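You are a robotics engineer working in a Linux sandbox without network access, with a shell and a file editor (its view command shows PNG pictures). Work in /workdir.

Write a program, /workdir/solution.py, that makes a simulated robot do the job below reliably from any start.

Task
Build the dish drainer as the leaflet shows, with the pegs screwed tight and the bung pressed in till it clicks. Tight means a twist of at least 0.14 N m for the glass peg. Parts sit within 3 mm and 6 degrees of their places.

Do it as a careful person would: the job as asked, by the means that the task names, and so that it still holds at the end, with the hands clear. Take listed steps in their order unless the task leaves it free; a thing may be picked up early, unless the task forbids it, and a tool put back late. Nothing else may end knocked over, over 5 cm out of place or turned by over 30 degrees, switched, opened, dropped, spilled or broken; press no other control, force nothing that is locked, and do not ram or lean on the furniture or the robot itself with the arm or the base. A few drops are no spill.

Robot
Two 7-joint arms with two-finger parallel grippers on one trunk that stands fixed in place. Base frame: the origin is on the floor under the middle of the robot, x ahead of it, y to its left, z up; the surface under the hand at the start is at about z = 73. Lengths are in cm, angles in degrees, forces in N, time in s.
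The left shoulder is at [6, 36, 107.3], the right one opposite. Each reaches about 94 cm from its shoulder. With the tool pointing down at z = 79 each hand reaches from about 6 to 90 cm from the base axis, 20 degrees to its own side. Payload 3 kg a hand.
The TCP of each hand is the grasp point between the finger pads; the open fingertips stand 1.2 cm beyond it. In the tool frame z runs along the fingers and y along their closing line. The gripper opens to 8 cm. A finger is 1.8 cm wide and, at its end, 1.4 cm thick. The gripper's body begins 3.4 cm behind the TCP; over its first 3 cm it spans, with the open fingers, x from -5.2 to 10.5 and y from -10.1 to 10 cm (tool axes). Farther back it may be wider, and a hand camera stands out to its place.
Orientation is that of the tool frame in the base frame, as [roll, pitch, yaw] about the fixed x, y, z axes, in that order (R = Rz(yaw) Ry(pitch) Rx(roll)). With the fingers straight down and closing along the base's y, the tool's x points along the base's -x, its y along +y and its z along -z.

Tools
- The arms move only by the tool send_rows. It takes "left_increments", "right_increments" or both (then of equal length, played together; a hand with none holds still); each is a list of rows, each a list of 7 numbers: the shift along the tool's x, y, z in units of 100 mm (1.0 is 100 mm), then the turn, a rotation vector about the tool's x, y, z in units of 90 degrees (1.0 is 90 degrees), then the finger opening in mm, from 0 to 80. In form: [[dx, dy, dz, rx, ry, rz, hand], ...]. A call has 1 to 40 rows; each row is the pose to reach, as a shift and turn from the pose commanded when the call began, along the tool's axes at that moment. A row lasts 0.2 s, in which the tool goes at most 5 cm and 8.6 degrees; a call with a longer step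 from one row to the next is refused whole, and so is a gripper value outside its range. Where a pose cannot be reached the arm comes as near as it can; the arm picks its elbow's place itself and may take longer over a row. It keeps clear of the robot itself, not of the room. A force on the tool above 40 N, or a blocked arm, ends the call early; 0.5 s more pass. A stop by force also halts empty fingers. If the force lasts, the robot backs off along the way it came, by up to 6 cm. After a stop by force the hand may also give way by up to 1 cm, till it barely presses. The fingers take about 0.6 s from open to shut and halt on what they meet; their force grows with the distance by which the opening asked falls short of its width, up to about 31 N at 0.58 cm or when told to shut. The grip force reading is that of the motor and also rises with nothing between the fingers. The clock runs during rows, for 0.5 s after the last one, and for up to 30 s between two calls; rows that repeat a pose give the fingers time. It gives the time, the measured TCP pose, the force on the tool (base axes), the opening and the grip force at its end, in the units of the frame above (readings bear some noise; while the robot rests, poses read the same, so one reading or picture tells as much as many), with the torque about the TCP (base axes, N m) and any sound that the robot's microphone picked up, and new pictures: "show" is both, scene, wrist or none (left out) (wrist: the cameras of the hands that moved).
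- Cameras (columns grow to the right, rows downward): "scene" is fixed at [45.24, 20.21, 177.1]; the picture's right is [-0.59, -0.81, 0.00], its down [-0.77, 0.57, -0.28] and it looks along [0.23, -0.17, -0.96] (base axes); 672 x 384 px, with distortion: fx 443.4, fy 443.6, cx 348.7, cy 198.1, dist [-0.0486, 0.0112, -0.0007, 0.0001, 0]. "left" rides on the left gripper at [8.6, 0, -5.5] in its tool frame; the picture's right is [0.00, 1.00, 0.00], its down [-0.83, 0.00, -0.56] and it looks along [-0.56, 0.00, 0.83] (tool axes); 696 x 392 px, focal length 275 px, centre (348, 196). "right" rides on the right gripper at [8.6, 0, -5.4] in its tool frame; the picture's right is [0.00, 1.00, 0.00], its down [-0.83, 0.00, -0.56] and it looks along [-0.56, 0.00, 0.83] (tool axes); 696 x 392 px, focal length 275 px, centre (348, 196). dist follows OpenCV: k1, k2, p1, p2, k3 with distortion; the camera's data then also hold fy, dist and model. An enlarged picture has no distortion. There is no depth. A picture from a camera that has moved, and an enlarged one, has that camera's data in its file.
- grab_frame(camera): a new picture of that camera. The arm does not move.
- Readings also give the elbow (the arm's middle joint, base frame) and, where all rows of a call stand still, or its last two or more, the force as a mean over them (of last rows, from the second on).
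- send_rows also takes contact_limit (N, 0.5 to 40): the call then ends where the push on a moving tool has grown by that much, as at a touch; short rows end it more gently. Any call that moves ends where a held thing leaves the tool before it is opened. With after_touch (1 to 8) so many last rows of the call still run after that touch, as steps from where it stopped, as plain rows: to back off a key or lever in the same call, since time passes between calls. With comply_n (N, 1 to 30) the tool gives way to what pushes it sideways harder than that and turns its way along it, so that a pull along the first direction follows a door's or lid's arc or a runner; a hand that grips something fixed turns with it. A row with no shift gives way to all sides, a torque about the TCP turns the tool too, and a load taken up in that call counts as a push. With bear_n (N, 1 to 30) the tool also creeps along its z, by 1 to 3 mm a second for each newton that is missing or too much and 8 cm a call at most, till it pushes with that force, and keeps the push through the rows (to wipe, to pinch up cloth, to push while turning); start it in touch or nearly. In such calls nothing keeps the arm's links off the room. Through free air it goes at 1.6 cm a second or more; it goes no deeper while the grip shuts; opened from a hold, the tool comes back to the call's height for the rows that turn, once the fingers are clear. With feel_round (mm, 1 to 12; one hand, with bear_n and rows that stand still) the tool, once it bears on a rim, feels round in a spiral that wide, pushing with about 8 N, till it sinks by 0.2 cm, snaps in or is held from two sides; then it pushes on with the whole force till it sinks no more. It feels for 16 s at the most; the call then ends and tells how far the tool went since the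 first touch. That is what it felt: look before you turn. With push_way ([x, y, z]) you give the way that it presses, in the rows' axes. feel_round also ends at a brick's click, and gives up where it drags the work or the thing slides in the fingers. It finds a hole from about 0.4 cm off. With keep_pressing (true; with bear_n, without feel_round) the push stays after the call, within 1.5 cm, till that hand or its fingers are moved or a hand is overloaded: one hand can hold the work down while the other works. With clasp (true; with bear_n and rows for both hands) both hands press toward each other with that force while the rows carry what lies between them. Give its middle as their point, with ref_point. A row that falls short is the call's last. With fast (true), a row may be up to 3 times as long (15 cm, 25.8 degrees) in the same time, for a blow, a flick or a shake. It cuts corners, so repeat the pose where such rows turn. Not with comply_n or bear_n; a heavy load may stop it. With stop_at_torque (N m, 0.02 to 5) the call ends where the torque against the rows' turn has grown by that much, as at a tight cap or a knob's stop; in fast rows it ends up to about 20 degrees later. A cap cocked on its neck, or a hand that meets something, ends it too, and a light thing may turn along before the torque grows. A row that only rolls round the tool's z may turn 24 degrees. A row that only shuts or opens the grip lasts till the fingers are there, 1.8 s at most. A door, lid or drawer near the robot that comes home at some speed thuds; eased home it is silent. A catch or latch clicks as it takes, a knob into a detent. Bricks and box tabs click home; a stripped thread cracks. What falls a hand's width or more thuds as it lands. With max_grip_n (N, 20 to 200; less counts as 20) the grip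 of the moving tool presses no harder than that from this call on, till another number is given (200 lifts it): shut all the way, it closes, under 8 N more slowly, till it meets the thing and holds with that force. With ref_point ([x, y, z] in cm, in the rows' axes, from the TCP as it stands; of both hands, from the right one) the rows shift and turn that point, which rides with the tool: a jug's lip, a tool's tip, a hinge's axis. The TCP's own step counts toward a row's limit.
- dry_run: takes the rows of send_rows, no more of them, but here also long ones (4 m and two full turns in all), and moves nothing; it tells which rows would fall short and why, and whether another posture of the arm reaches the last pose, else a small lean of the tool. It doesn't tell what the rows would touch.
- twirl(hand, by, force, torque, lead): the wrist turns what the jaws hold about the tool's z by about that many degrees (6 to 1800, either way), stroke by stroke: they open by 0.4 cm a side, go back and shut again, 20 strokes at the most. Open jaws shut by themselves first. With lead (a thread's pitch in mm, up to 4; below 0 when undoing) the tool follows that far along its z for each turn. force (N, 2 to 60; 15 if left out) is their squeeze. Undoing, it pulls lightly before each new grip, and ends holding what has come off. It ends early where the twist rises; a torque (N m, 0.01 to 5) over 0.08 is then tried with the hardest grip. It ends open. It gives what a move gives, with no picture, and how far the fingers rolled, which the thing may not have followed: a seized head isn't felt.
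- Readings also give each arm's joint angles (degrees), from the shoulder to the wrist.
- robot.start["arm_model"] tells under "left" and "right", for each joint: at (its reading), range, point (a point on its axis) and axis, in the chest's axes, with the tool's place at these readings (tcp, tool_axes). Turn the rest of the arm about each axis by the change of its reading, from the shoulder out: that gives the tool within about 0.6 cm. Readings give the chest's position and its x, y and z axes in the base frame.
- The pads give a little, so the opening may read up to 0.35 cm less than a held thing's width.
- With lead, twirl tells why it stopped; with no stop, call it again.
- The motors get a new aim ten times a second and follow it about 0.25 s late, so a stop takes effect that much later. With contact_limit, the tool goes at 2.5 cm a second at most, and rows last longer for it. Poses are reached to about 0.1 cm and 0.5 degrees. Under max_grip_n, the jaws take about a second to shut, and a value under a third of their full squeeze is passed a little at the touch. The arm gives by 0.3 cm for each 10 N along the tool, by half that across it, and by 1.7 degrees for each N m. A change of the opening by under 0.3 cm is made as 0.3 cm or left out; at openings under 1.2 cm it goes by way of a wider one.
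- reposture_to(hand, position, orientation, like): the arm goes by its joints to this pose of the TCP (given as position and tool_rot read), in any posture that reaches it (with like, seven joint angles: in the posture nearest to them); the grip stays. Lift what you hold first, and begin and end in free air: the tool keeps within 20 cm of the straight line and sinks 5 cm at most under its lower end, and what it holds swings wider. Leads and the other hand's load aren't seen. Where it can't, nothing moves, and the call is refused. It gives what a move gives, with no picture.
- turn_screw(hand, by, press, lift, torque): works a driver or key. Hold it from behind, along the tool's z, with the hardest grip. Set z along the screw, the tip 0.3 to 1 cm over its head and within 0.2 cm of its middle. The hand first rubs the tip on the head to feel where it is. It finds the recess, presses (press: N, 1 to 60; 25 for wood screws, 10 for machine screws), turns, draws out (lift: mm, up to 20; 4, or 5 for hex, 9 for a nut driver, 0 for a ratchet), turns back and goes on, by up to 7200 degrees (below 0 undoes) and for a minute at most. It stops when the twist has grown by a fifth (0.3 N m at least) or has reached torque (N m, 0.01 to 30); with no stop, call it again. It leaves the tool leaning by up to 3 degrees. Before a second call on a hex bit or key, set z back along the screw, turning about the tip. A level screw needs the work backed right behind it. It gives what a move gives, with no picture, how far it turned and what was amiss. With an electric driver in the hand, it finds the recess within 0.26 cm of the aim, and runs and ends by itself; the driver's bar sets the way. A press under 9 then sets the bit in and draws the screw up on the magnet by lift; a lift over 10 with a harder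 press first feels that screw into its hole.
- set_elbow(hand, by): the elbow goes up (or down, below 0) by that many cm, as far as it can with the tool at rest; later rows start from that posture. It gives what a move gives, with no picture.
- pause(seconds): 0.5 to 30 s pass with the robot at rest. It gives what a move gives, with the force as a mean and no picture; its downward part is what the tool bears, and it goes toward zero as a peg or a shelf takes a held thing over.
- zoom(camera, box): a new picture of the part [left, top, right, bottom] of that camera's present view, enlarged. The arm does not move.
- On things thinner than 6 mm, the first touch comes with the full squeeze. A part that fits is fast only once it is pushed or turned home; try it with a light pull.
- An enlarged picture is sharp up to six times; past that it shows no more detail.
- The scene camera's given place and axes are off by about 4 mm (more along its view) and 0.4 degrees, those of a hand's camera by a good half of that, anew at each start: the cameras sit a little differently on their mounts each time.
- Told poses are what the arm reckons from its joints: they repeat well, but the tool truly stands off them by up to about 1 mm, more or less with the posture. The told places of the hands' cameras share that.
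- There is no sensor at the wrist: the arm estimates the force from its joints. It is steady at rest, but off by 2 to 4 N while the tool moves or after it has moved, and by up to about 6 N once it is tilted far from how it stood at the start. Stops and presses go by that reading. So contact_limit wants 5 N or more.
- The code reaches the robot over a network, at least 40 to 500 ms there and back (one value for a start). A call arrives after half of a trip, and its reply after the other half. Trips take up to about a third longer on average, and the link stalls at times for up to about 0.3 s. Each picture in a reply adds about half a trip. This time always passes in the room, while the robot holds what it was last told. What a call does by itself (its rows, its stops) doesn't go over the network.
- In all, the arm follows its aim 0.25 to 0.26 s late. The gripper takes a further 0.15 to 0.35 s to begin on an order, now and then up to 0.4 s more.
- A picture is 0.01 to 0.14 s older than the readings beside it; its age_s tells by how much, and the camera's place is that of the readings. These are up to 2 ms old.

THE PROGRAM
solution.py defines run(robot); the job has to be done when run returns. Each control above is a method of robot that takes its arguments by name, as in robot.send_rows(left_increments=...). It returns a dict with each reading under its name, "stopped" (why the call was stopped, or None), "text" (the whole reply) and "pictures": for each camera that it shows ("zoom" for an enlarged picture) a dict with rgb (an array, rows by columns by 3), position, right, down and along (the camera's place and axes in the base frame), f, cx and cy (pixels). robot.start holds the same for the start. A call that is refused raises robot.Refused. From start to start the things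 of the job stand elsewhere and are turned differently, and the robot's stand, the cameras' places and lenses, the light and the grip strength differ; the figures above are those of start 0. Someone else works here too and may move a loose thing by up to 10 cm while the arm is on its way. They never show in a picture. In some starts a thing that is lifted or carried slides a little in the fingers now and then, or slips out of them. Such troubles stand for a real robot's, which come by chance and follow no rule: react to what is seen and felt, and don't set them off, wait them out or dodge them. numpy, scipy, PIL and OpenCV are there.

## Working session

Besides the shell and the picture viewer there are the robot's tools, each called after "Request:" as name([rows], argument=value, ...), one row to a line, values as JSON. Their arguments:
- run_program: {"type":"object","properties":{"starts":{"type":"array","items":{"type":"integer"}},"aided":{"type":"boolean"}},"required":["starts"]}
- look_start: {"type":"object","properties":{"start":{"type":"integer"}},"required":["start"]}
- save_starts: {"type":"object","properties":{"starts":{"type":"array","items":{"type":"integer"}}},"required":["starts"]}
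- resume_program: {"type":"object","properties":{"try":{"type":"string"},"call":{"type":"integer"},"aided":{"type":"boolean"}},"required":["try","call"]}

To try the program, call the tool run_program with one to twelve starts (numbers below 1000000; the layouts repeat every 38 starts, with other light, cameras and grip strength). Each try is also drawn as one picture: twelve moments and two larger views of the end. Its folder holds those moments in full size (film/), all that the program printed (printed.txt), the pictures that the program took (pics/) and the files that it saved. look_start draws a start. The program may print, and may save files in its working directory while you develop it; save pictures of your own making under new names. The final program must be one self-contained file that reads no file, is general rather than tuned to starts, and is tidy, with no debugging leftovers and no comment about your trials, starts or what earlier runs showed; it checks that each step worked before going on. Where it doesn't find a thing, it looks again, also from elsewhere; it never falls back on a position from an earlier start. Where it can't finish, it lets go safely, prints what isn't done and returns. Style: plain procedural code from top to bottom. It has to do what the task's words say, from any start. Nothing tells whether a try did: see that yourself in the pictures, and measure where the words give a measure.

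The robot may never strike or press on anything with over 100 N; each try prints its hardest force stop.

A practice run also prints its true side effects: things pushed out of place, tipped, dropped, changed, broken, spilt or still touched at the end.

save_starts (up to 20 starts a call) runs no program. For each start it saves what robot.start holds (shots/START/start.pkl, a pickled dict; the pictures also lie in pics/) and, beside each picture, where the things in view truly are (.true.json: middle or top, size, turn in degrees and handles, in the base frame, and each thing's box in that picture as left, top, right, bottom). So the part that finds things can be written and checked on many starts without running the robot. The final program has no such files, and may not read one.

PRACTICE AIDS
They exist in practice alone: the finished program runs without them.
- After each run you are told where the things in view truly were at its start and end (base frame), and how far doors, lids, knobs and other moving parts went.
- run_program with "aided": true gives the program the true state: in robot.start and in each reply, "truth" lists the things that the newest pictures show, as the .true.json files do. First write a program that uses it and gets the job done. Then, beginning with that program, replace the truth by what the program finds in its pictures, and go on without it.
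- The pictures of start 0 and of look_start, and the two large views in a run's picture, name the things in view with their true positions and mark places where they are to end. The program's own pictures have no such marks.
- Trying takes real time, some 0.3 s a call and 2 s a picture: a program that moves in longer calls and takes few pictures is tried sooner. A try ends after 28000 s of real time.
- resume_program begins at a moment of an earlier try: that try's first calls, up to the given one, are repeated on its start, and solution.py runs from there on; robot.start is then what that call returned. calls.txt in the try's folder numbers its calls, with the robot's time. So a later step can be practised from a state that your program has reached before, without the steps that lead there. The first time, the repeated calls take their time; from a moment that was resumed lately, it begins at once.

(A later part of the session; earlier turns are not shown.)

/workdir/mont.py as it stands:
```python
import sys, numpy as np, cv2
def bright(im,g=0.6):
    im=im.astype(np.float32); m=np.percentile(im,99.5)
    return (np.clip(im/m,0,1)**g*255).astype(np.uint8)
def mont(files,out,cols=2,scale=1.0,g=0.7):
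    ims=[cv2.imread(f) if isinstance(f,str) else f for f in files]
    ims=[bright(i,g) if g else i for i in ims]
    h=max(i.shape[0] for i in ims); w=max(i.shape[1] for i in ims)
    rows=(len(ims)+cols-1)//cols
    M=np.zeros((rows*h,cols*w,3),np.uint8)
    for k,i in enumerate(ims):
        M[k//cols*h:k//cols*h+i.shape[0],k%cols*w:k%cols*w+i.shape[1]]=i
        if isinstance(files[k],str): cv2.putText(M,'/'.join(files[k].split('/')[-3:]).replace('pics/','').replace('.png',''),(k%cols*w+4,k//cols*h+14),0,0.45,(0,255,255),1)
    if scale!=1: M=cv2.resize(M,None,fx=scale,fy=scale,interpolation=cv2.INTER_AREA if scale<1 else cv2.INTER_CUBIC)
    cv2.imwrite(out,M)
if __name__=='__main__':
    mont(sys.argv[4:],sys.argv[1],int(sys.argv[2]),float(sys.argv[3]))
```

Request:
run_program(starts=[0,7,2])

```text
start 0: the program ran to its end; ended at 274 s after 183 calls; force stops 0; side effects: drainer bung is still touched; picture: runs/009_start0/film.png
truly, at the start (base frame, cm): beech rail middle [72.5, -22.7, 75.0], turned 0.0 degrees; beech rail middle [80.1, -30.2, 75.0], turned 5.0 degrees; plate hoop middle [79.5, 32.9, 78.8], turned -90.0 degrees; plate hoop middle [79.5, 29.7, 78.8], turned -90.0 degrees; plate hoop middle [79.5, 26.5, 78.8], turned -90.0 degrees; plate hoop middle [79.5, 23.3, 78.8], turned -90.0 degrees; plate hoop middle [79.5, 20.1, 78.8], turned -90.0 degrees; cutlery holder middle [61.3, 32.1, 78.5], turned -29.0 degrees; cutlery divider middle [64.2, 21.3, 79.2], turned -90.0 degrees; glass peg middle [61.0, -35.0, 78.3], turned 90.0 degrees; glass peg middle [66.8, -35.0, 78.3], turned 90.0 degrees; glass peg middle [72.6, -35.0, 78.3], turned 90.0 degrees; glass peg middle [78.4, -35.0, 78.3], turned 90.0 degrees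; drain bung middle [75.4, -38.7, 75.1], turned 101.0 degrees; drainer base middle [71.5, -1.5, 76.2], turned -90.0 degrees; grey parts board middle [72.5, -1.5, 74.8], turned -90.0 degrees
truly, at the end (base frame, cm): beech rail middle [77.0, 2.1, 76.6], turned 90.0 degrees; beech rail middle [66.0, 2.1, 76.6], turned 90.0 degrees; plate hoop middle [71.5, 2.1, 80.6], turned -90.0 degrees; plate hoop middle [71.5, 5.3, 80.6], turned -90.0 degrees; plate hoop middle [79.5, 26.5, 78.8], turned -90.0 degrees; plate hoop middle [79.5, 23.3, 78.8], turned -90.0 degrees; plate hoop middle [79.5, 20.1, 78.8], turned -90.0 degrees; cutlery holder middle [61.3, 32.1, 78.5], turned -29.0 degrees; cutlery divider middle [64.2, 21.3, 79.2], turned -90.0 degrees; glass peg middle [65.9, -8.2, 82.3], turned 137.0 degrees; drain bung middle [65.5, -13.8, 78.0], turned 77.0 degrees; drainer base middle [71.5, -1.5, 76.2], turned -90.0 degrees; grey parts board middle [72.5, -1.5, 74.8], turned -90.0 degrees; drainer leaflet middle [99.0, -1.5, 86.3], turned -90.0 degrees
Traceback (most recent call last):
  File "solution.py", line 1362, in run
    install('bung',shift(*DRAIN[:2],DRAIN[2]-0.77),0.77,10,0.65)
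    ~~~~~~~^^^^^^^^^^^^^^^^^^^^^^^^^^^^^^^^^^^^^^^^^^^^^^^^^^^^^
  File "solution.py", line 1310, in install
    raise RuntimeError("stuck " + kind)  # dbg
    ^^^^^^^^^^^^^^^^^^^^^^^^^^^^^^^^^^^
RuntimeError: stuck bung

start 7: the program ran to its end; ended at 197 s after 127 calls; force stops 0; side effects: drainer rail1 is still touched; picture: runs/009_start7/film.png
truly, at the start (base frame, cm): beech rail middle [60.6, -16.8, 75.0], turned -179.0 degrees; beech rail middle [67.5, -23.5, 75.0], turned 0.0 degrees; plate hoop middle [74.5, 37.9, 78.8], turned -90.0 degrees; plate hoop middle [74.5, 34.7, 78.8], turned -90.0 degrees; plate hoop middle [74.5, 31.5, 78.8], turned -90.0 degrees; plate hoop middle [74.5, 28.3, 78.8], turned -90.0 degrees; plate hoop middle [74.5, 25.1, 78.8], turned -90.0 degrees; cutlery holder middle [56.7, 38.0, 78.5], turned 89.0 degrees; cutlery divider middle [59.2, 26.3, 79.2], turned -90.0 degrees; glass peg middle [56.0, -30.0, 78.3], turned 90.0 degrees; glass peg middle [61.8, -30.0, 78.3], turned 90.0 degrees; glass peg middle [67.6, -30.0, 78.3], turned 90.0 degrees; glass peg middle [73.4, -30.0, 78.3], turned 90.0 degrees; drain bung middle [82.1, -25.0, 75.1], turned 26.0 degrees; drainer base middle [66.5, 3.5, 76.2], turned -90.0 degrees; grey parts board middle [67.5, 3.5, 74.8], turned -90.0 degrees
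truly, at the end (base frame, cm): beech rail middle [71.8, 7.0, 76.6], turned 90.0 degrees; beech rail middle [60.8, 6.8, 81.0], turned 90.0 degrees; plate hoop middle [74.5, 37.9, 78.8], turned -90.0 degrees; plate hoop middle [74.5, 34.7, 78.8], turned -90.0 degrees; plate hoop middle [74.5, 31.5, 78.8], turned -90.0 degrees; plate hoop middle [74.5, 28.3, 78.8], turned -90.0 degrees; plate hoop middle [74.5, 25.1, 78.8], turned -90.0 degrees; cutlery holder middle [56.7, 38.0, 78.5], turned 89.0 degrees; cutlery divider middle [59.2, 26.3, 79.2], turned -90.0 degrees; glass peg middle [56.0, -30.0, 78.3], turned 90.0 degrees; glass peg middle [61.8, -30.0, 78.3], turned 90.0 degrees; glass peg middle [45.4, 11.5, 77.3], turned 131.0 degrees; glass peg middle [73.4, -30.0, 78.3], turned 90.0 degrees; drain bung middle [82.1, -25.0, 75.1], turned 26.0 degrees; drainer base middle [66.3, 3.5, 76.2], turned -90.0 degrees; grey parts board middle [67.5, 3.5, 74.8], turned -90.0 degrees
File "solution.py", line 1356, in run
    for x in (STUD_X,-STUD_X): install('rail',shift(x,3.5,BOSS_TOP)@turn('z',90),STUD_TOP-BOSS_TOP,12)
                               ~~~~~~~^^^^^^^^^^^^^^^^^^^^^^^^^^^^^^^^^^^^^^^^^^^^^^^^^^^^^^^^^^^^^^^^
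  File "solution.py", line 1310, in install
    raise RuntimeError("stuck " + kind)  # dbg
    ^^^^^^^^^^^^^^^^^^^^^^^^^^^^^^^^^^^
RuntimeError: stuck rail

start 2: the program ran to its end; ended at 293 s after 164 calls; force stops 0; side effects: drainer rail1 is still touched; picture: runs/009_start2/film.png
truly, at the start (base frame, cm): beech rail middle [77.5, -17.7, 75.0], turned 0.0 degrees; beech rail middle [77.5, -23.5, 75.0], turned 0.0 degrees; plate hoop middle [84.5, 37.9, 78.8], turned -90.0 degrees; plate hoop middle [84.5, 34.7, 78.8], turned -90.0 degrees; plate hoop middle [84.5, 31.5, 78.8], turned -90.0 degrees; plate hoop middle [84.5, 28.3, 78.8], turned -90.0 degrees; plate hoop middle [84.5, 25.1, 78.8], turned -90.0 degrees; cutlery holder middle [70.2, 38.6, 78.5], turned 152.0 degrees; cutlery divider middle [69.2, 26.3, 79.2], turned -90.0 degrees; glass peg middle [66.0, -30.0, 78.3], turned 90.0 degrees; glass peg middle [71.8, -30.0, 78.3], turned 90.0 degrees; glass peg middle [77.6, -30.0, 78.3], turned 90.0 degrees; glass peg middle [83.4, -30.0, 78.3], turned 90.0 degrees; drain bung middle [92.0, -30.6, 75.1], turned -76.0 degrees; bottle pump middle [65.0, 77.0, 79.6], turned 0.0 degrees
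truly, at the end (base frame, cm): beech rail middle [81.8, 6.9, 76.6], turned 90.0 degrees; beech rail middle [70.9, 7.0, 80.9], turned 90.0 degrees; plate hoop middle [84.5, 37.9, 78.8], turned -90.0 degrees; plate hoop middle [84.5, 34.7, 78.8], turned -90.0 degrees; plate hoop middle [84.5, 31.5, 78.8], turned -90.0 degrees; plate hoop middle [84.5, 28.3, 78.8], turned -90.0 degrees; plate hoop middle [84.5, 25.1, 78.8], turned -90.0 degrees; cutlery holder middle [70.2, 38.6, 78.5], turned 152.0 degrees; cutlery divider middle [69.2, 26.3, 79.2], turned -90.0 degrees; glass peg middle [66.0, -30.0, 78.3], turned 90.0 degrees; glass peg middle [71.8, -30.0, 78.3], turned 90.0 degrees; glass peg middle [55.3, 11.5, 77.3], turned 131.0 degrees; glass peg middle [83.4, -30.0, 78.3], turned 90.0 degrees; drain bung middle [92.0, -30.6, 75.1], turned -76.0 degrees; drainer base middle [76.3, 3.4, 76.2], turned -90.0 degrees; grey parts board middle [77.5, 3.5, 74.8], turned -90.0 degrees
File "solution.py", line 1356, in run
    for x in (STUD_X,-STUD_X): install('rail',shift(x,3.5,BOSS_TOP)@turn('z',90),STUD_TOP-BOSS_TOP,12)
                               ~~~~~~~^^^^^^^^^^^^^^^^^^^^^^^^^^^^^^^^^^^^^^^^^^^^^^^^^^^^^^^^^^^^^^^^
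  File "solution.py", line 1310, in install
    raise RuntimeError("stuck " + kind)  # dbg
    ^^^^^^^^^^^^^^^^^^^^^^^^^^^^^^^^^^^
RuntimeError: stuck rail
```

```bash
cd /workdir && cat > lg.sh <<'E'
#!/bin/bash
# lg.sh RUN_startS FROM TO : compact log lines by call number
awk -v a=$2 -v b=$3 '{n=substr($2,2)+0; if (n>=a && n<=b) print}' runs/$1/log.txt | grep -v " pic " | sed -E 's/ +/ /g; s/\[ /[/g; s/ \]/]/g; s/force stops so far: [0-9]+[^|]*//; s/ q \[[^]]*\]//; s/ T \[[^]]*\]//; s/-0\. /0 /g; s/0\.([ ]|\])/0\1/g' | cut -c1-${4:-230}
E
chmod +x lg.sh; ./lg.sh 009_start7 37 127 | grep -vE "^[0-9.]+ #[0-9]+ [rl] [0-9]+ .*(fast|w 8\.0)" | head -120
```

```text
56.8 #37 find hoop 1.22 [74.63 31.51 78.73] [0 0 1.] yaw -0.0
56.8 #37 find hoop 1.19 [74.63 25.1 78.73] [0 0 1.] yaw -0.0
56.8 #37 find hoop 1.13 [74.63 37.92 78.75] [0 0 1.] yaw 0.0
56.8 #37 find hoop 1.11 [74.62 28.31 78.73] [0 0 1.] yaw -0.1
56.8 #37 find hoop 1.04 [74.63 34.71 78.74] [0 0 1.] yaw 0.0
56.8 #37 find holder 1.53 [56.76 38.04 78.38] [0 0 1.] yaw 179.1
56.8 #37 find divider 0.70
56.8 #37 CHECKPOINT ready call 37
56.8 #37 leg rail left 6.1 True [60.53 -16.76 75.82 0 0 0 1.08] [72. 7.04 77.42 0 0 0 -89.98]
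82.8 #39 take rail left q0.99 [0.19 -0.03 0 0 0 0.08] [60.72 -16.79 74.02]
84.0 #40 l 2 [60.7 -16.84 78.9] tilt0 e [-0.02 -0.05 0.08] [0.2 -0.2 0] F [0.3 -1.2 0.6] w 3.64 
85.7 #41 l 6 [60.74 -16.86 75.84] tilt0 e [0.02 -0.07 0.02] [0.2 -0.1 -0.1] F [0.4 -0.9 0.5] w 3.64 {'contact_limit': 8} 
86.9 #42 l 1 [60.74 -16.86 75.86] tilt0 e [0.02 -0.07 0.04] [0.2 -0.2 -0.1] F [0.4 -1.1 0.4] w 2.18 
88.2 #43 l 4 [60.74 -16.77 78.83] tilt0 e [0.02 0.02 0.01] [0.2 -0.2 -0.1] F [0 -1.8 -1.5] w 2.18 
91.8 #44 l 15 [72.01 6.99 81.83] tilt0 e [0.01 -0.05 0.01] [0.1 -0.1 0.4] F [0.5 -1.5 -1.2] w 2.18 
91.8 #45 in hand rail q0.88 [0.11 0 0.04 0.03 0.05 -0.04]
91.8 #45 sight q1.00 [0.13 0 0.01 0 0 -0] at target [0.13 0 0.01]
93.0 #46 l 2 [72.18 6.88 80.71] tilt0 e [0.06 -0.05 0.05] [0.2 0 -0.1] F [0.7 -1. -0.6] w 2.18 
93.0 #46 miss 0.089
93.8 #47 l 1 [72.12 6.94 80.57] tilt0 e [0.05 -0.02 -0.06] [0.3 -0.1 -0.1] F [1. -0.8 -1.2] w 2.18 
93.8 #47 miss 0.027
97.0 #48 l 24 [72.09 6.95 79.46] tilt0 e [0.02 -0.01 2.33] [0 0 -0] F [0.5 -1.7 1.6] w 2.18 {'contact_limit': 12} stopped in row 13 (left hand): the force on the tool changed by as much as was asked; the commanded pose now lies on
97.0 #48 insert rail short 2.00 of 2.9
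98.2 #49 l 3 [72.09 6.94 81.88] tilt0 e [-0.03 0.01 0.02] [0 0 0] F [0.5 -1.1 -0.9] w 2.18 
98.2 #50 in hand rail q0.88 [0 0 0 0.04 0.02 -0.01]
98.2 #50 sight q1.00 [0.15 0.02 -0.02 0 0 0] at target [0.15 0.02 -0.02]
99.4 #51 l 2 [72.16 6.97 80.64] tilt0 e [0.02 0.02 0] [0 0 0] F [0.6 -1.6 0.2] w 2.18 
99.4 #51 miss 0.033
101.5 #52 l 24 [72.25 6.91 80.39] tilt0 e [0.11 -0.04 3.25] [-0.1 0 0] F [1.7 -1.8 0.5] w 2.18 {'contact_limit': 12} stopped in row 8 (left hand): the force on the tool changed by as much as was asked; the commanded pose now lies 
101.5 #52 insert rail short 2.95 of 2.9
102.5 #53 l 2 [72. 6.94 81.79] tilt0 e [-0.14 -0.01 -0.05] [0 0 0] F [1.6 -1.4 0.1] w 2.18 
102.5 #54 in hand rail q0.88 [0 0 0 0.04 -0.03 0.01]
102.5 #54 sight q1.00 [0.13 0 0.01 0 0 -0.01] at target [0.13 -0.01 0.01]
103.7 #55 l 2 [72.18 6.96 80.57] tilt0 e [-0.06 0.04 -0.09] [-0.1 0 0] F [0.5 -0.8 0.4] w 2.18 
103.7 #55 miss 0.079
104.5 #56 l 1 [72.17 6.96 80.64] tilt0 e [-0.12 0.07 -0.1] [-0.1 0 0.1] F [-0.4 -1. -0.1] w 2.18 
104.5 #56 miss 0.088
105.2 #57 l 1 [72.21 6.84 80.72] tilt0 e [-0.14 -0.02 -0.03] [-0.2 0 0.1] F [0 -0.6 -0.6] w 2.18 
105.2 #57 miss 0.093
106.0 #58 l 1 [72.3 6.95 80.65] tilt0 e [-0.07 0.02 -0.06] [-0.2 0 0.1] F [-0.1 -1.1 -0.5] w 2.18 
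106.0 #58 miss 0.071
106.8 #59 l 1 [72.3 6.95 80.63] tilt0 e [-0.03 0.04 -0.09] [-0.2 0 0.1] F [-0.1 -1.1 -0.5] w 2.18 
109.1 #60 l 24 [72.3 6.9 80.35] tilt0 e [-0.03 -0.01 3.13] [-0.2 -0.2 0] F [1.1 -0.4 1.2] w 2.18 {'contact_limit': 12} stopped in row 9 (left hand): the force on the tool changed by as much as was asked; the commanded pose now lie
109.1 #60 insert rail short 2.89 of 2.9
110.0 #61 l 2 [72.23 7.01 81.84] tilt0 e [-0.01 0.09 -0.02] [0.4 0.1 -0.1] F [0.7 -1.3 -1.3] w 2.18 
110.0 #62 in hand rail q0.87 [0 0 0 0.05 -0.18 -0.01]
110.0 #62 sight q1.00 [0.15 0.02 -0.01 0 0 -0.03] at target [0.15 0.02 -0.01]
111.3 #63 l 2 [71.96 6.96 80.59] tilt0 e [-0.07 0.01 -0.05] [0.3 0.2 -0] F [1.3 -1. 0.7] w 2.18 
111.3 #63 miss 0.084
112.1 #64 l 1 [71.98 6.99 80.69] tilt0 e [-0.1 0.05 0.01] [0.5 0.3 -0.1] F [1.8 -1.9 0.1] w 2.18 
112.1 #64 miss 0.080
113.0 #65 l 1 [72.03 6.9 80.64] tilt0 e [-0.09 0 -0.01] [0.3 0.1 -0.1] F [2.3 -1.3 -0.1] w 2.18 
113.0 #65 miss 0.056
113.7 #66 l 1 [72.08 6.97 80.62] tilt0 e [-0.03 0.03 -0.03] [0.2 0 -0.2] F [0 -1.4 0.4] w 2.18 
113.7 #66 miss 0.070
114.5 #67 l 1 [72.03 6.89 80.6] tilt0 e [-0.04 -0.04 -0.07] [0.5 0.2 -0.2] F [0.7 0.2 -0.2] w 2.18 
119.8 #68 l 24 [72.03 6.94 77.47] tilt0 e [-0.04 0.01 0.3] [0.2 0 -0.2] F [0.3 -1.9 5.1] w 2.18 {'contact_limit': 12} 
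119.8 #68 insert rail short 0.03 of 2.9
121.8 #69 l 1 [72.02 6.94 77.48] tilt0 e [-0.05 0.01 0.31] [0.2 0 -0.2] F [0.8 -1.2 0.2] w 3.58 
123.4 #70 l 5 [72. 6.98 85.15] tilt0 e [-0.06 0.05 -0.02] [0.2 0.1 -0.2] F [1.1 -1.1 -0.6] w 3.58 
123.4 #71 in place rail q0.96 [5.65 3.57 1.65 0.13 0.31 -90.04] apart 0.20
123.4 #71 clear way peg [67.48 -29.92 78.32] True
128.9 #74 take peg right q0.89 [-0.01 -0.12 0.06 -0.95 -0.3 -1.45] [67.59 -29.95 74.07]
130.0 #75 r 2 [67.39 -29.95 84.6] tilt1 e [-0.02 0.02 0.03] [0.1 0.1 0.2] F [-1. 0.5 1.5] w 3.23 
132.0 #76 r 7 [67.51 -29.91 81.56] tilt1 e [0.05 0.05 -0.01] [0.1 0.1 0.3] F [0.6 0.6 1.] w 3.23 {'contact_limit': 8} 
133.2 #77 r 1 [67.52 -29.91 81.56] tilt1 e [0.06 0.05 -0.01] [0.1 0.1 -0.2] F [0.4 0.5 1.1] w 1.76 
134.5 #78 r 4 [67.48 -29.94 84.62] tilt1 e [0.02 0.02 0.05] [0.1 0.1 -0.3] F [-0.8 -0.5 -0.8] w 1.76 
138.3 #79 r 16 [45.5 11.59 82.64] tilt0 e [0 0.06 0.12] [0.4 -0.1 0.1] F [-0.4 0 -0.1] w 1.76 
138.3 #80 in hand peg q0.91 [-0.09 0 0.32 0.49 -0.33 -0]
139.2 #81 r 1 [45.45 11.52 81.62] tilt1 e [0.02 0.05 0.18] [0.4 0.1 0.1] F [-0.8 0.1 1.3] w 1.76 
141.0 #82 r 6 [45.45 11.5 80.88] tilt1 e [0.02 0.03 0.19] [0.2 0.1 0.1] F [-1. 1.2 0.4] w 1.76 {'contact_limit': 6} 
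142.3 #83 r 1 [45.45 11.5 80.84] tilt1 e [0.02 0.03 0.15] [0.2 0.1 0.1] F [-0.6 1.4 0.6] w 3.16 
143.7 #84 r 4 [45.51 11.42 88.85] tilt1 e [0.05 -0.04 0.16] [0.3 0 0.1] F [-1.2 0.2 0.7] w 3.16 
143.7 #84 leg rail right 5.0 True [67.41 -23.46 75.52 0 0 0 0] [61. 7.03 77.12 0 0 0 90.02]
146.1 #86 take rail right q0.98 [-0.05 0.01 0 0 0 -0.05] [67.47 -23.46 74.02]
147.2 #87 r 2 [67.49 -23.37 78.58] tilt0 e [0.02 0.09 0.06] [0.1 0 0.2] F [-0.5 1.2 1.9] w 3.56 
149.2 #88 r 7 [67.47 -23.42 75.55] tilt0 e [0 0.04 0.03] [0.1 0 0.1] F [-1.8 1.6 1.6] w 3.56 {'contact_limit': 8} 
150.2 #89 r 1 [67.47 -23.42 75.55] tilt0 e [0 0.04 0.03] [0.1 0 0.1] F [-1.7 1.5 1.4] w 2.18 
151.5 #90 r 4 [67.43 -23.42 78.5] tilt0 e [-0.04 0.04 -0.02] [0.1 0 0.1] F [0.1 0 -0.7] w 2.18 
155.1 #91 r 15 [61.02 7.07 81.66] tilt0 e [0.02 0.04 0.14] [0.4 -0.2 -0.3] F [-1. 0.2 0.8] w 2.18 
155.1 #92 in hand rail q0.89 [-0.01 0 0.39 0.03 0.01 0.16]
155.1 #92 sight q0.97 [-0.13 0.01 0.03 0 0 -0.04] at target [-0.13 0.02 0.03]
156.1 #93 r 1 [60.89 7.07 80.92] tilt0 e [0.03 0.03 0.18] [0.1 0.2 -0] F [-1.3 0.7 1.2] w 2.18 
156.1 #93 miss 0.047
159.6 #94 r 24 [60.92 7.08 79.49] tilt0 e [0.06 0.04 2.25] [0.1 0.2 -0] F [-1.4 -0.2 3.3] w 2.18 {'contact_limit': 12} stopped in row 14 (right hand): the force on the tool changed by as much as was asked; the commanded pose now l
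159.6 #94 insert rail short 1.95 of 2.9
160.9 #95 r 3 [60.8 7.05 81.91] tilt0 e [-0.06 0.01 -0.03] [0.1 0.2 -0] F [-0.5 0.3 -0.9] w 2.18 
160.9 #96 in hand rail q0.87 [0 0 0 0.04 -0.02 0]
160.9 #96 sight q0.97 [-0.13 0.03 0.06 0 0 -0.05] at target [-0.13 0.03 0.06]
162.1 #97 r 2 [60.79 7.09 80.71] tilt0 e [-0.08 0.03 -0.05] [0.1 0.1 -0] F [-0.6 0.8 0.2] w 2.18 
162.1 #97 miss 0.095
162.8 #98 r 1 [60.9 7.05 80.76] tilt0 e [-0.03 0.02 -0.04] [0.1 -0.3 -0.1] F [-1.5 -0.1 -0.3] w 2.18 
162.8 #98 miss 0.052
163.6 #99 r 1 [60.9 7.03 80.81] tilt0 e [0 0 0] [0.1 -0.6 -0.1] F [-1. 0.1 -0.3] w 2.18 
163.6 #99 miss 0.058
164.4 #100 r 1 [60.88 7.06 80.75] tilt0 e [0.01 0 -0.02] [0.2 -0.2 -0.1] F [-1.2 0 -0.5] w 2.18 
164.4 #100 miss 0.021
167.7 #101 r 24 [60.9 7.09 79.49] tilt0 e [0.03 0.03 2.22] [0.2 -0.2 -0.1] F [-1.5 0 1.4] w 2.18 {'contact_limit': 12} stopped in row 14 (right hand): the force on the tool changed by as much as was asked; the commanded pose now l
167.7 #101 insert rail short 1.93 of 2.9
168.9 #102 r 3 [60.81 6.96 81.93] tilt0 e [-0.06 -0.1 -0.03] [-0.2 0 0.1] F [-1.5 0.7 -1.3] w 2.18 
168.9 #103 in hand rail q0.88 [0 0 0 0.02 0.02 0.01]
168.9 #103 sight q0.95 [-0.19 0.02 0.03 0 0 -0] at target [-0.19 0.02 0.03]
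170.1 #104 r 2 [60.84 6.99 80.73] tilt0 e [-0.08 -0.05 -0.01] [-0.2 0 0] F [-0.5 0.3 -1.4] w 2.18 
170.1 #104 miss 0.104
170.8 #105 r 1 [60.92 7.04 80.68] tilt0 e [-0.07 -0.04 -0.06] [-0.4 0 0] F [-0.7 0.4 -1.8] w 2.18 
170.8 #105 miss 0.011
174.2 #106 r 24 [60.96 7.07 79.5] tilt0 e [-0.03 -0.01 2.26] [-0.1 -0.2 0] F [-0.7 1. 0.3] w 2.18 {'contact_limit': 12} stopped in row 14 (right hand): the force on the tool changed by as much as was asked; the commanded pose now 
174.2 #106 insert rail short 1.96 of 2.9
175.4 #107 r 3 [60.93 7.03 81.95] tilt0 e [0.01 -0.01 0.01] [-0.2 0.1 0] F [-2.6 -0.3 -1.1] w 2.18 
175.4 #108 in hand rail q0.88 [0 0 0 0.03 0 -0.01]
175.4 #108 sight q0.97 [-0.17 0.02 0.03 0 0 0] at target [-0.17 0.02 0.03]
176.7 #109 r 2 [60.66 7.05 80.75] tilt0 e [-0.05 0.01 0.02] [-0.2 0.1 0] F [-1.1 -0.1 0] w 2.18 
176.7 #109 miss 0.056
177.4 #110 r 1 [60.67 7.03 80.73] tilt0 e [-0.08 -0.01 0.01] [-0.4 0.1 0] F [-1. -0.2 0.1] w 2.18 
177.4 #110 miss 0.050
178.2 #111 r 1 [60.75 7.05 80.71] tilt1 e [-0.03 0 -0.02] [0.2 0.2 0.1] F [0 0.2 -0.6] w 2.18 
178.2 #111 miss 0.049
181.5 #112 r 24 [60.84 7.05 79.49] tilt0 e [0.06 0 2.26] [0 -0.2 0.1] F [0.2 0.4 1.5] w 2.18 {'contact_limit': 12} stopped in row 14 (right hand): the force on the tool changed by as much as was asked; the commanded pose now lies 
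181.5 #112 insert rail short 1.96 of 2.9
182.7 #113 r 3 [60.65 7.02 81.91] tilt0 e [-0.06 -0.02 -0.02] [0 0.1 0] F [-1.4 1.1 -0.6] w 2.18 
```

```bash
cd /workdir && sed -i 's/s\/ q \\\[/s\/stopped in row ([0-9]+) \\([a-z]+ hand\\): the force on the tool changed by as much as was asked.*\/TOUCH \\1\/; s\/ q \\[/' lg.sh && grep -h "stopped in row" runs/009_start7/log.txt | head -1 | sed 's/.*stopped in row/stopped in row/'; ./lg.sh 009_start0 37 190 | grep -E "insert|sight|in hand|in place|take|leg|contact_limit': 1" | cut -c1-170
```

```text
stopped in row 13 (left hand): the force on the tool changed by as much as was asked; the commanded pose now lies on the row's line, as far along as the tool got
58.7 #37 leg rail right 10.7 True [70.9 -22.55 75.83 0.01 -7.5 0 0.09] [76.98 0.55 77.36 7.5 0.01 0 90.06]
86.7 #40 take rail right q0.98 [0.09 -0.05 -0.06 0 0 -0.01] [72.57 -22.6 73.97]
96.5 #46 in hand rail q0.90 [0.05 0 0.01 0.1 -0.01 -0.08]
96.5 #46 sight q0.93 [-0.05 0.06 0.07 0 0 0.05] at target [-0.06 0.06 0.07]
106.2 #52 r 24 [76.99 0.65 77.41] tilt7 e [0.08 -0.09 0.3] [-0.2 -0.1 0.3] F [0.1 -0.6 3.3] w 2.16 {'contact_limit': 12} 
106.2 #52 insert rail short -0.03 of 2.9
109.2 #55 in place rail q0.97 [5.47 3.61 1.72 -0.29 -0.11 90.13] apart 0.19
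109.2 #55 leg rail right 6.9 True [83.06 -29.76 75.53 0 0 0 5.46] [65.98 5.12 77.07 0 0 0 90.06]
111.7 #57 take rail right q1.00 [-0.08 0.05 -0.06 0 0 -0.06] [80.15 -30.09 73.97]
121.1 #63 in hand rail q0.88 [0.03 0 0.05 0.03 -0.04 0.26]
121.1 #63 sight q1.00 [-0.03 0.09 0.09 0 0 -0.01] at target [-0.03 0.09 0.09]
128.2 #68 r 24 [65.97 5.2 79.19] tilt0 e [0.07 -0.1 2.31] [-0.3 0 -0.1] F [0.8 -1.6 0.2] w 2.19 {'contact_limit': 12} TOUCH 14
128.2 #68 insert rail short 1.98 of 2.9
129.4 #70 in hand rail q0.89 [0 0 0 0.04 -0.04 -0.06]
129.4 #70 sight q1.00 [-0.04 0.09 0.1 0 0 -0.02] at target [-0.03 0.09 0.1]
139.3 #76 r 24 [66. 5.21 77.18] tilt0 e [0.01 0.03 0.19] [0.2 -0.2 -0.1] F [-2.9 -1.8 4.1] w 2.19 {'contact_limit': 12} 
139.3 #76 insert rail short -0.04 of 2.9
142.2 #79 in place rail q0.96 [-5.54 3.67 1.71 0.01 -0.02 -90.1] apart 0.21
142.2 #79 leg peg right 4.0 True [78.36 -34.84 81.24 0 0 0 0.82] [65.99 -8.18 85.67 0 0 0 30.06]
145.6 #81 take peg right q0.80 [-0.03 -0.02 0.23 0 0 -17.27] [78.37 -34.87 73.97]
154.2 #87 in hand peg q0.89 [-0.07 -0.01 0.11 0.22 -1.86 0]
154.2 #87 sight q1.00 [0.01 0.06 0.04 0 0 0.02] at target [0.02 0.06 0.04]
160.6 #93 insert peg short -0.31 of 0.3
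163.2 #96 in place peg q0.90 [-5.43 -6.7 3.88 0.06 -0.26 29.85] apart 0.34
163.2 #96 leg hoop left 4.2 True [79.53 33.01 82.96 0 0 0 0.08] [71.48 2.13 84.5 0 0 0 0.06]
168.5 #99 take hoop left q0.89 [0.13 -0.03 -0.19 0 0 -0.02] [79.67 32.97 74.24]
178.2 #105 in hand hoop q0.95 [0.22 0 -0.39 -0.47 0.57 -0.04]
178.2 #105 sight q0.93 [0.04 -0.01 -0.02 0 0 -0.03] at target [0.04 -0.01 -0.02]
182.6 #109 l 15 [71.83 2.05 85.83] tilt1 e [0.02 -0.09 1.89] [0.3 0.1 0] F [0.4 -1.8 1.] w 0.48 {'contact_limit': 10} TOUCH 5
182.6 #109 insert hoop short 1.75 of 1.6
183.6 #111 in hand hoop q0.87 [-0.04 -0.01 0.05 -0.37 0.05 0.13]
183.6 #111 sight q0.95 [0.01 0 -0.04 0 0 -0.05] at target [0.01 0 -0.04]
190.2 #115 l 15 [71.76 2.06 84.45] tilt1 e [0.02 -0.01 0.71] [0.1 0 -0.3] F [1.3 -0.7 0.5] w 0.46 {'contact_limit': 10} TOUCH 15
190.2 #115 insert hoop short 0.34 of 1.6
193.0 #118 in place hoop q0.88 [0.18 3.49 2.14 -2.68 1.2 179.86] apart 0.36
193.0 #118 leg hoop left 4.2 True [79.55 29.81 82.93 0 0 0 0.07] [71.48 5.33 84.5 0 0 0 0.06]
196.1 #120 take hoop left q0.95 [0.15 -0.06 -0.19 0 0 0.04] [79.69 29.75 74.21]
205.1 #126 in hand hoop q0.93 [0.05 0 -0.33 0.42 -1.34 0.11]
205.1 #126 sight q0.99 [0.04 -0.01 -0.04 0 0 -0.03] at target [0.04 -0.01 -0.04]
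212.6 #131 l 15 [71.6 5.19 84.42] tilt1 e [-0.08 -0.01 0.63] [-0.4 -0.5 0.2] F [-0.3 -0.6 1.2] w 0.46 {'contact_limit': 10} TOUCH 15
212.6 #131 insert hoop short 0.29 of 1.6
215.2 #134 in place hoop q0.93 [0.15 6.78 2.13 0.06 0.53 0.08] apart 0.29
224.0 #141 leg bung right 7.9 True [75.51 -38.62 76.1 3.8 14.13 0 -14.68] [65.81 -13.69 76.75 10.6 10.62 0 -44.94]
230.5 #143 take bung right q0.86 [-0.04 0.07 -0.15 -0.27 -0.28 -4.74] [75.46 -38.6 73.97]
239.3 #149 in hand bung q0.96 [0 -0.01 -0.19 0.53 0.15 0.05]
239.3 #149 sight q1.00 [-0.02 -0.04 0.01 0 0 -0.04] at target [-0.03 -0.04 0.01]
243.7 #152 r 10 [65.79 -13.67 77.24] tilt15 e [0.03 0.12 0.87] [0.2 -0.2 0.2] F [1. 0.8 2.1] w 2.3 {'contact_limit': 10} TOUCH 8
243.7 #152 insert bung short 0.67 of 0.77
244.7 #154 in hand bung q0.98 [0.04 0 -0.03 0.07 -0.16 0]
244.7 #154 sight q1.00 [-0.04 -0.03 0 0 0 -0.06] at target [-0.06 -0.02 0]
249.8 #158 r 10 [65.79 -13.67 77.25] tilt15 e [-0.04 0.09 0.9] [0.3 0.4 -0.3] F [1.4 0 2.4] w 2.3 {'contact_limit': 10} TOUCH 8
249.8 #158 insert bung short 0.71 of 0.77
250.8 #160 in hand bung q1.00 [0.02 0.01 -0.01 -0.24 -0.07 -0.01]
250.8 #160 sight q1.00 [-0.03 -0.03 0 0 0 -0.06] at target [-0.05 -0.03 -0]
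256.4 #166 r 10 [65.88 -13.66 77.42] tilt15 e [-0.03 -0.06 1.12] [0 -0.4 0.1] F [1.4 0.7 -0.3] w 2.3 {'contact_limit': 10} TOUCH 3
256.4 #166 insert bung short 0.91 of 0.77
257.4 #168 in hand bung q1.00 [-0.03 -0.01 0.02 0.2 0.22 0.01]
257.4 #168 sight q1.00 [-0.03 -0.03 0 0 0 -0.04] at target [-0.03 -0.02 0]
260.8 #170 r 10 [65.76 -13.68 77.22] tilt15 e [0.12 0.01 0.98] [-0.1 -0.3 -0.1] F [1.8 0.1 2.4] w 2.3 {'contact_limit': 10} TOUCH 8
260.8 #170 insert bung short 0.68 of 0.77
261.9 #172 in hand bung q0.94 [0 0 0 0.08 -0.08 0]
261.9 #172 sight q1.00 [-0.07 -0.04 0 0 0 -0.1] at target [-0.09 -0.03 0]
266.2 #175 r 10 [65.73 -13.65 77.25] tilt15 e [-0.04 -0.13 0.91] [-0.1 0.5 0.2] F [3.3 -1.6 2.1] w 2.3 {'contact_limit': 10} TOUCH 8
266.2 #175 insert bung short 0.71 of 0.77
267.1 #177 in hand bung q1.00 [-0.02 0.01 0.01 -0.36 0.03 -0.02]
267.1 #177 sight q1.00 [-0.06 -0.02 0 0 0 -0.12] at target [-0.09 -0.01 0]
273.0 #182 r 10 [65.72 -13.7 77.25] tilt15 e [-0.05 0.19 0.95] [0.2 -0.3 -0.3] F [1.2 0.6 2.] w 2.3 {'contact_limit': 10} TOUCH 8
273.0 #182 insert bung short 0.69 of 0.77
```

```bash
cd /workdir && ./lg.sh 009_start2 37 190 | grep -E "insert|leg|in place" | cut -c1-150; ls runs/009_start7/*.jpg | sed -n '14,22p'; python3 mont.py v/a.png 2 1 runs/009_start7/d0045.jpg runs/009_start7/d0092.jpg runs/009_start0/d0*83.jpg runs/009_start0/$(ls runs/009_start0 | grep jpg | tail -1) 2>&1 | tail -1
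```

```text
69.4 #37 leg rail right 19.3 False [77.51 -17.6 75.73 0 0 0 0.05] [48.5 11.53 74.71 0 0 0 -0]
116.4 #50 leg rail left 14.3 True [50.15 11.53 74.69 0 15. 0 -180] [82. 8.69 77.29 -15. 0 0 -89.99]
146.7 #66 insert rail short 1.24 of 2.9
157.2 #73 insert rail short 1.96 of 2.9
166.2 #79 insert rail short 1.94 of 2.9
178.5 #87 insert rail short 1.17 of 2.9
188.8 #95 insert rail short 2.82 of 2.9
198.6 #100 insert rail short -0.08 of 2.9
202.1 #103 in place rail q0.93 [5.23 3.37 1.64 0.36 -0.35 -89.9] apart 0.33
227.7 #116 leg rail right 6.2 True [77.51 -23.42 75.43 0 0 0 0.13] [71. 7.03 77.01 0 0 0 90.01]
249.6 #130 insert rail short 2.92 of 2.9
259.0 #138 insert rail short 2.93 of 2.9
264.5 #142 insert rail short 2.98 of 2.9
272.4 #148 insert rail short 2.83 of 2.9
281.1 #155 insert rail short 3.00 of 2.9
291.5 #163 insert rail short 2.53 of 2.9
runs/009_start7/d0074.jpg
runs/009_start7/d0080.jpg
runs/009_start7/d0086.jpg
runs/009_start7/d0092.jpg
runs/009_start7/d0096.jpg
runs/009_start7/d0103.jpg
runs/009_start7/d0108.jpg
runs/009_start7/d0114.jpg
runs/009_start7/d0122.jpg
AttributeError: 'NoneType' object has no attribute 'astype'
```

```bash
cd /workdir && python3 mont.py v/a.png 2 1 runs/009_start7/d0045.jpg runs/009_start7/d0092.jpg runs/009_start0/d0087.jpg runs/009_start0/d0105.jpg runs/009_start0/d0149.jpg runs/009_start0/d0134.jpg
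```

```text
(no output)
```

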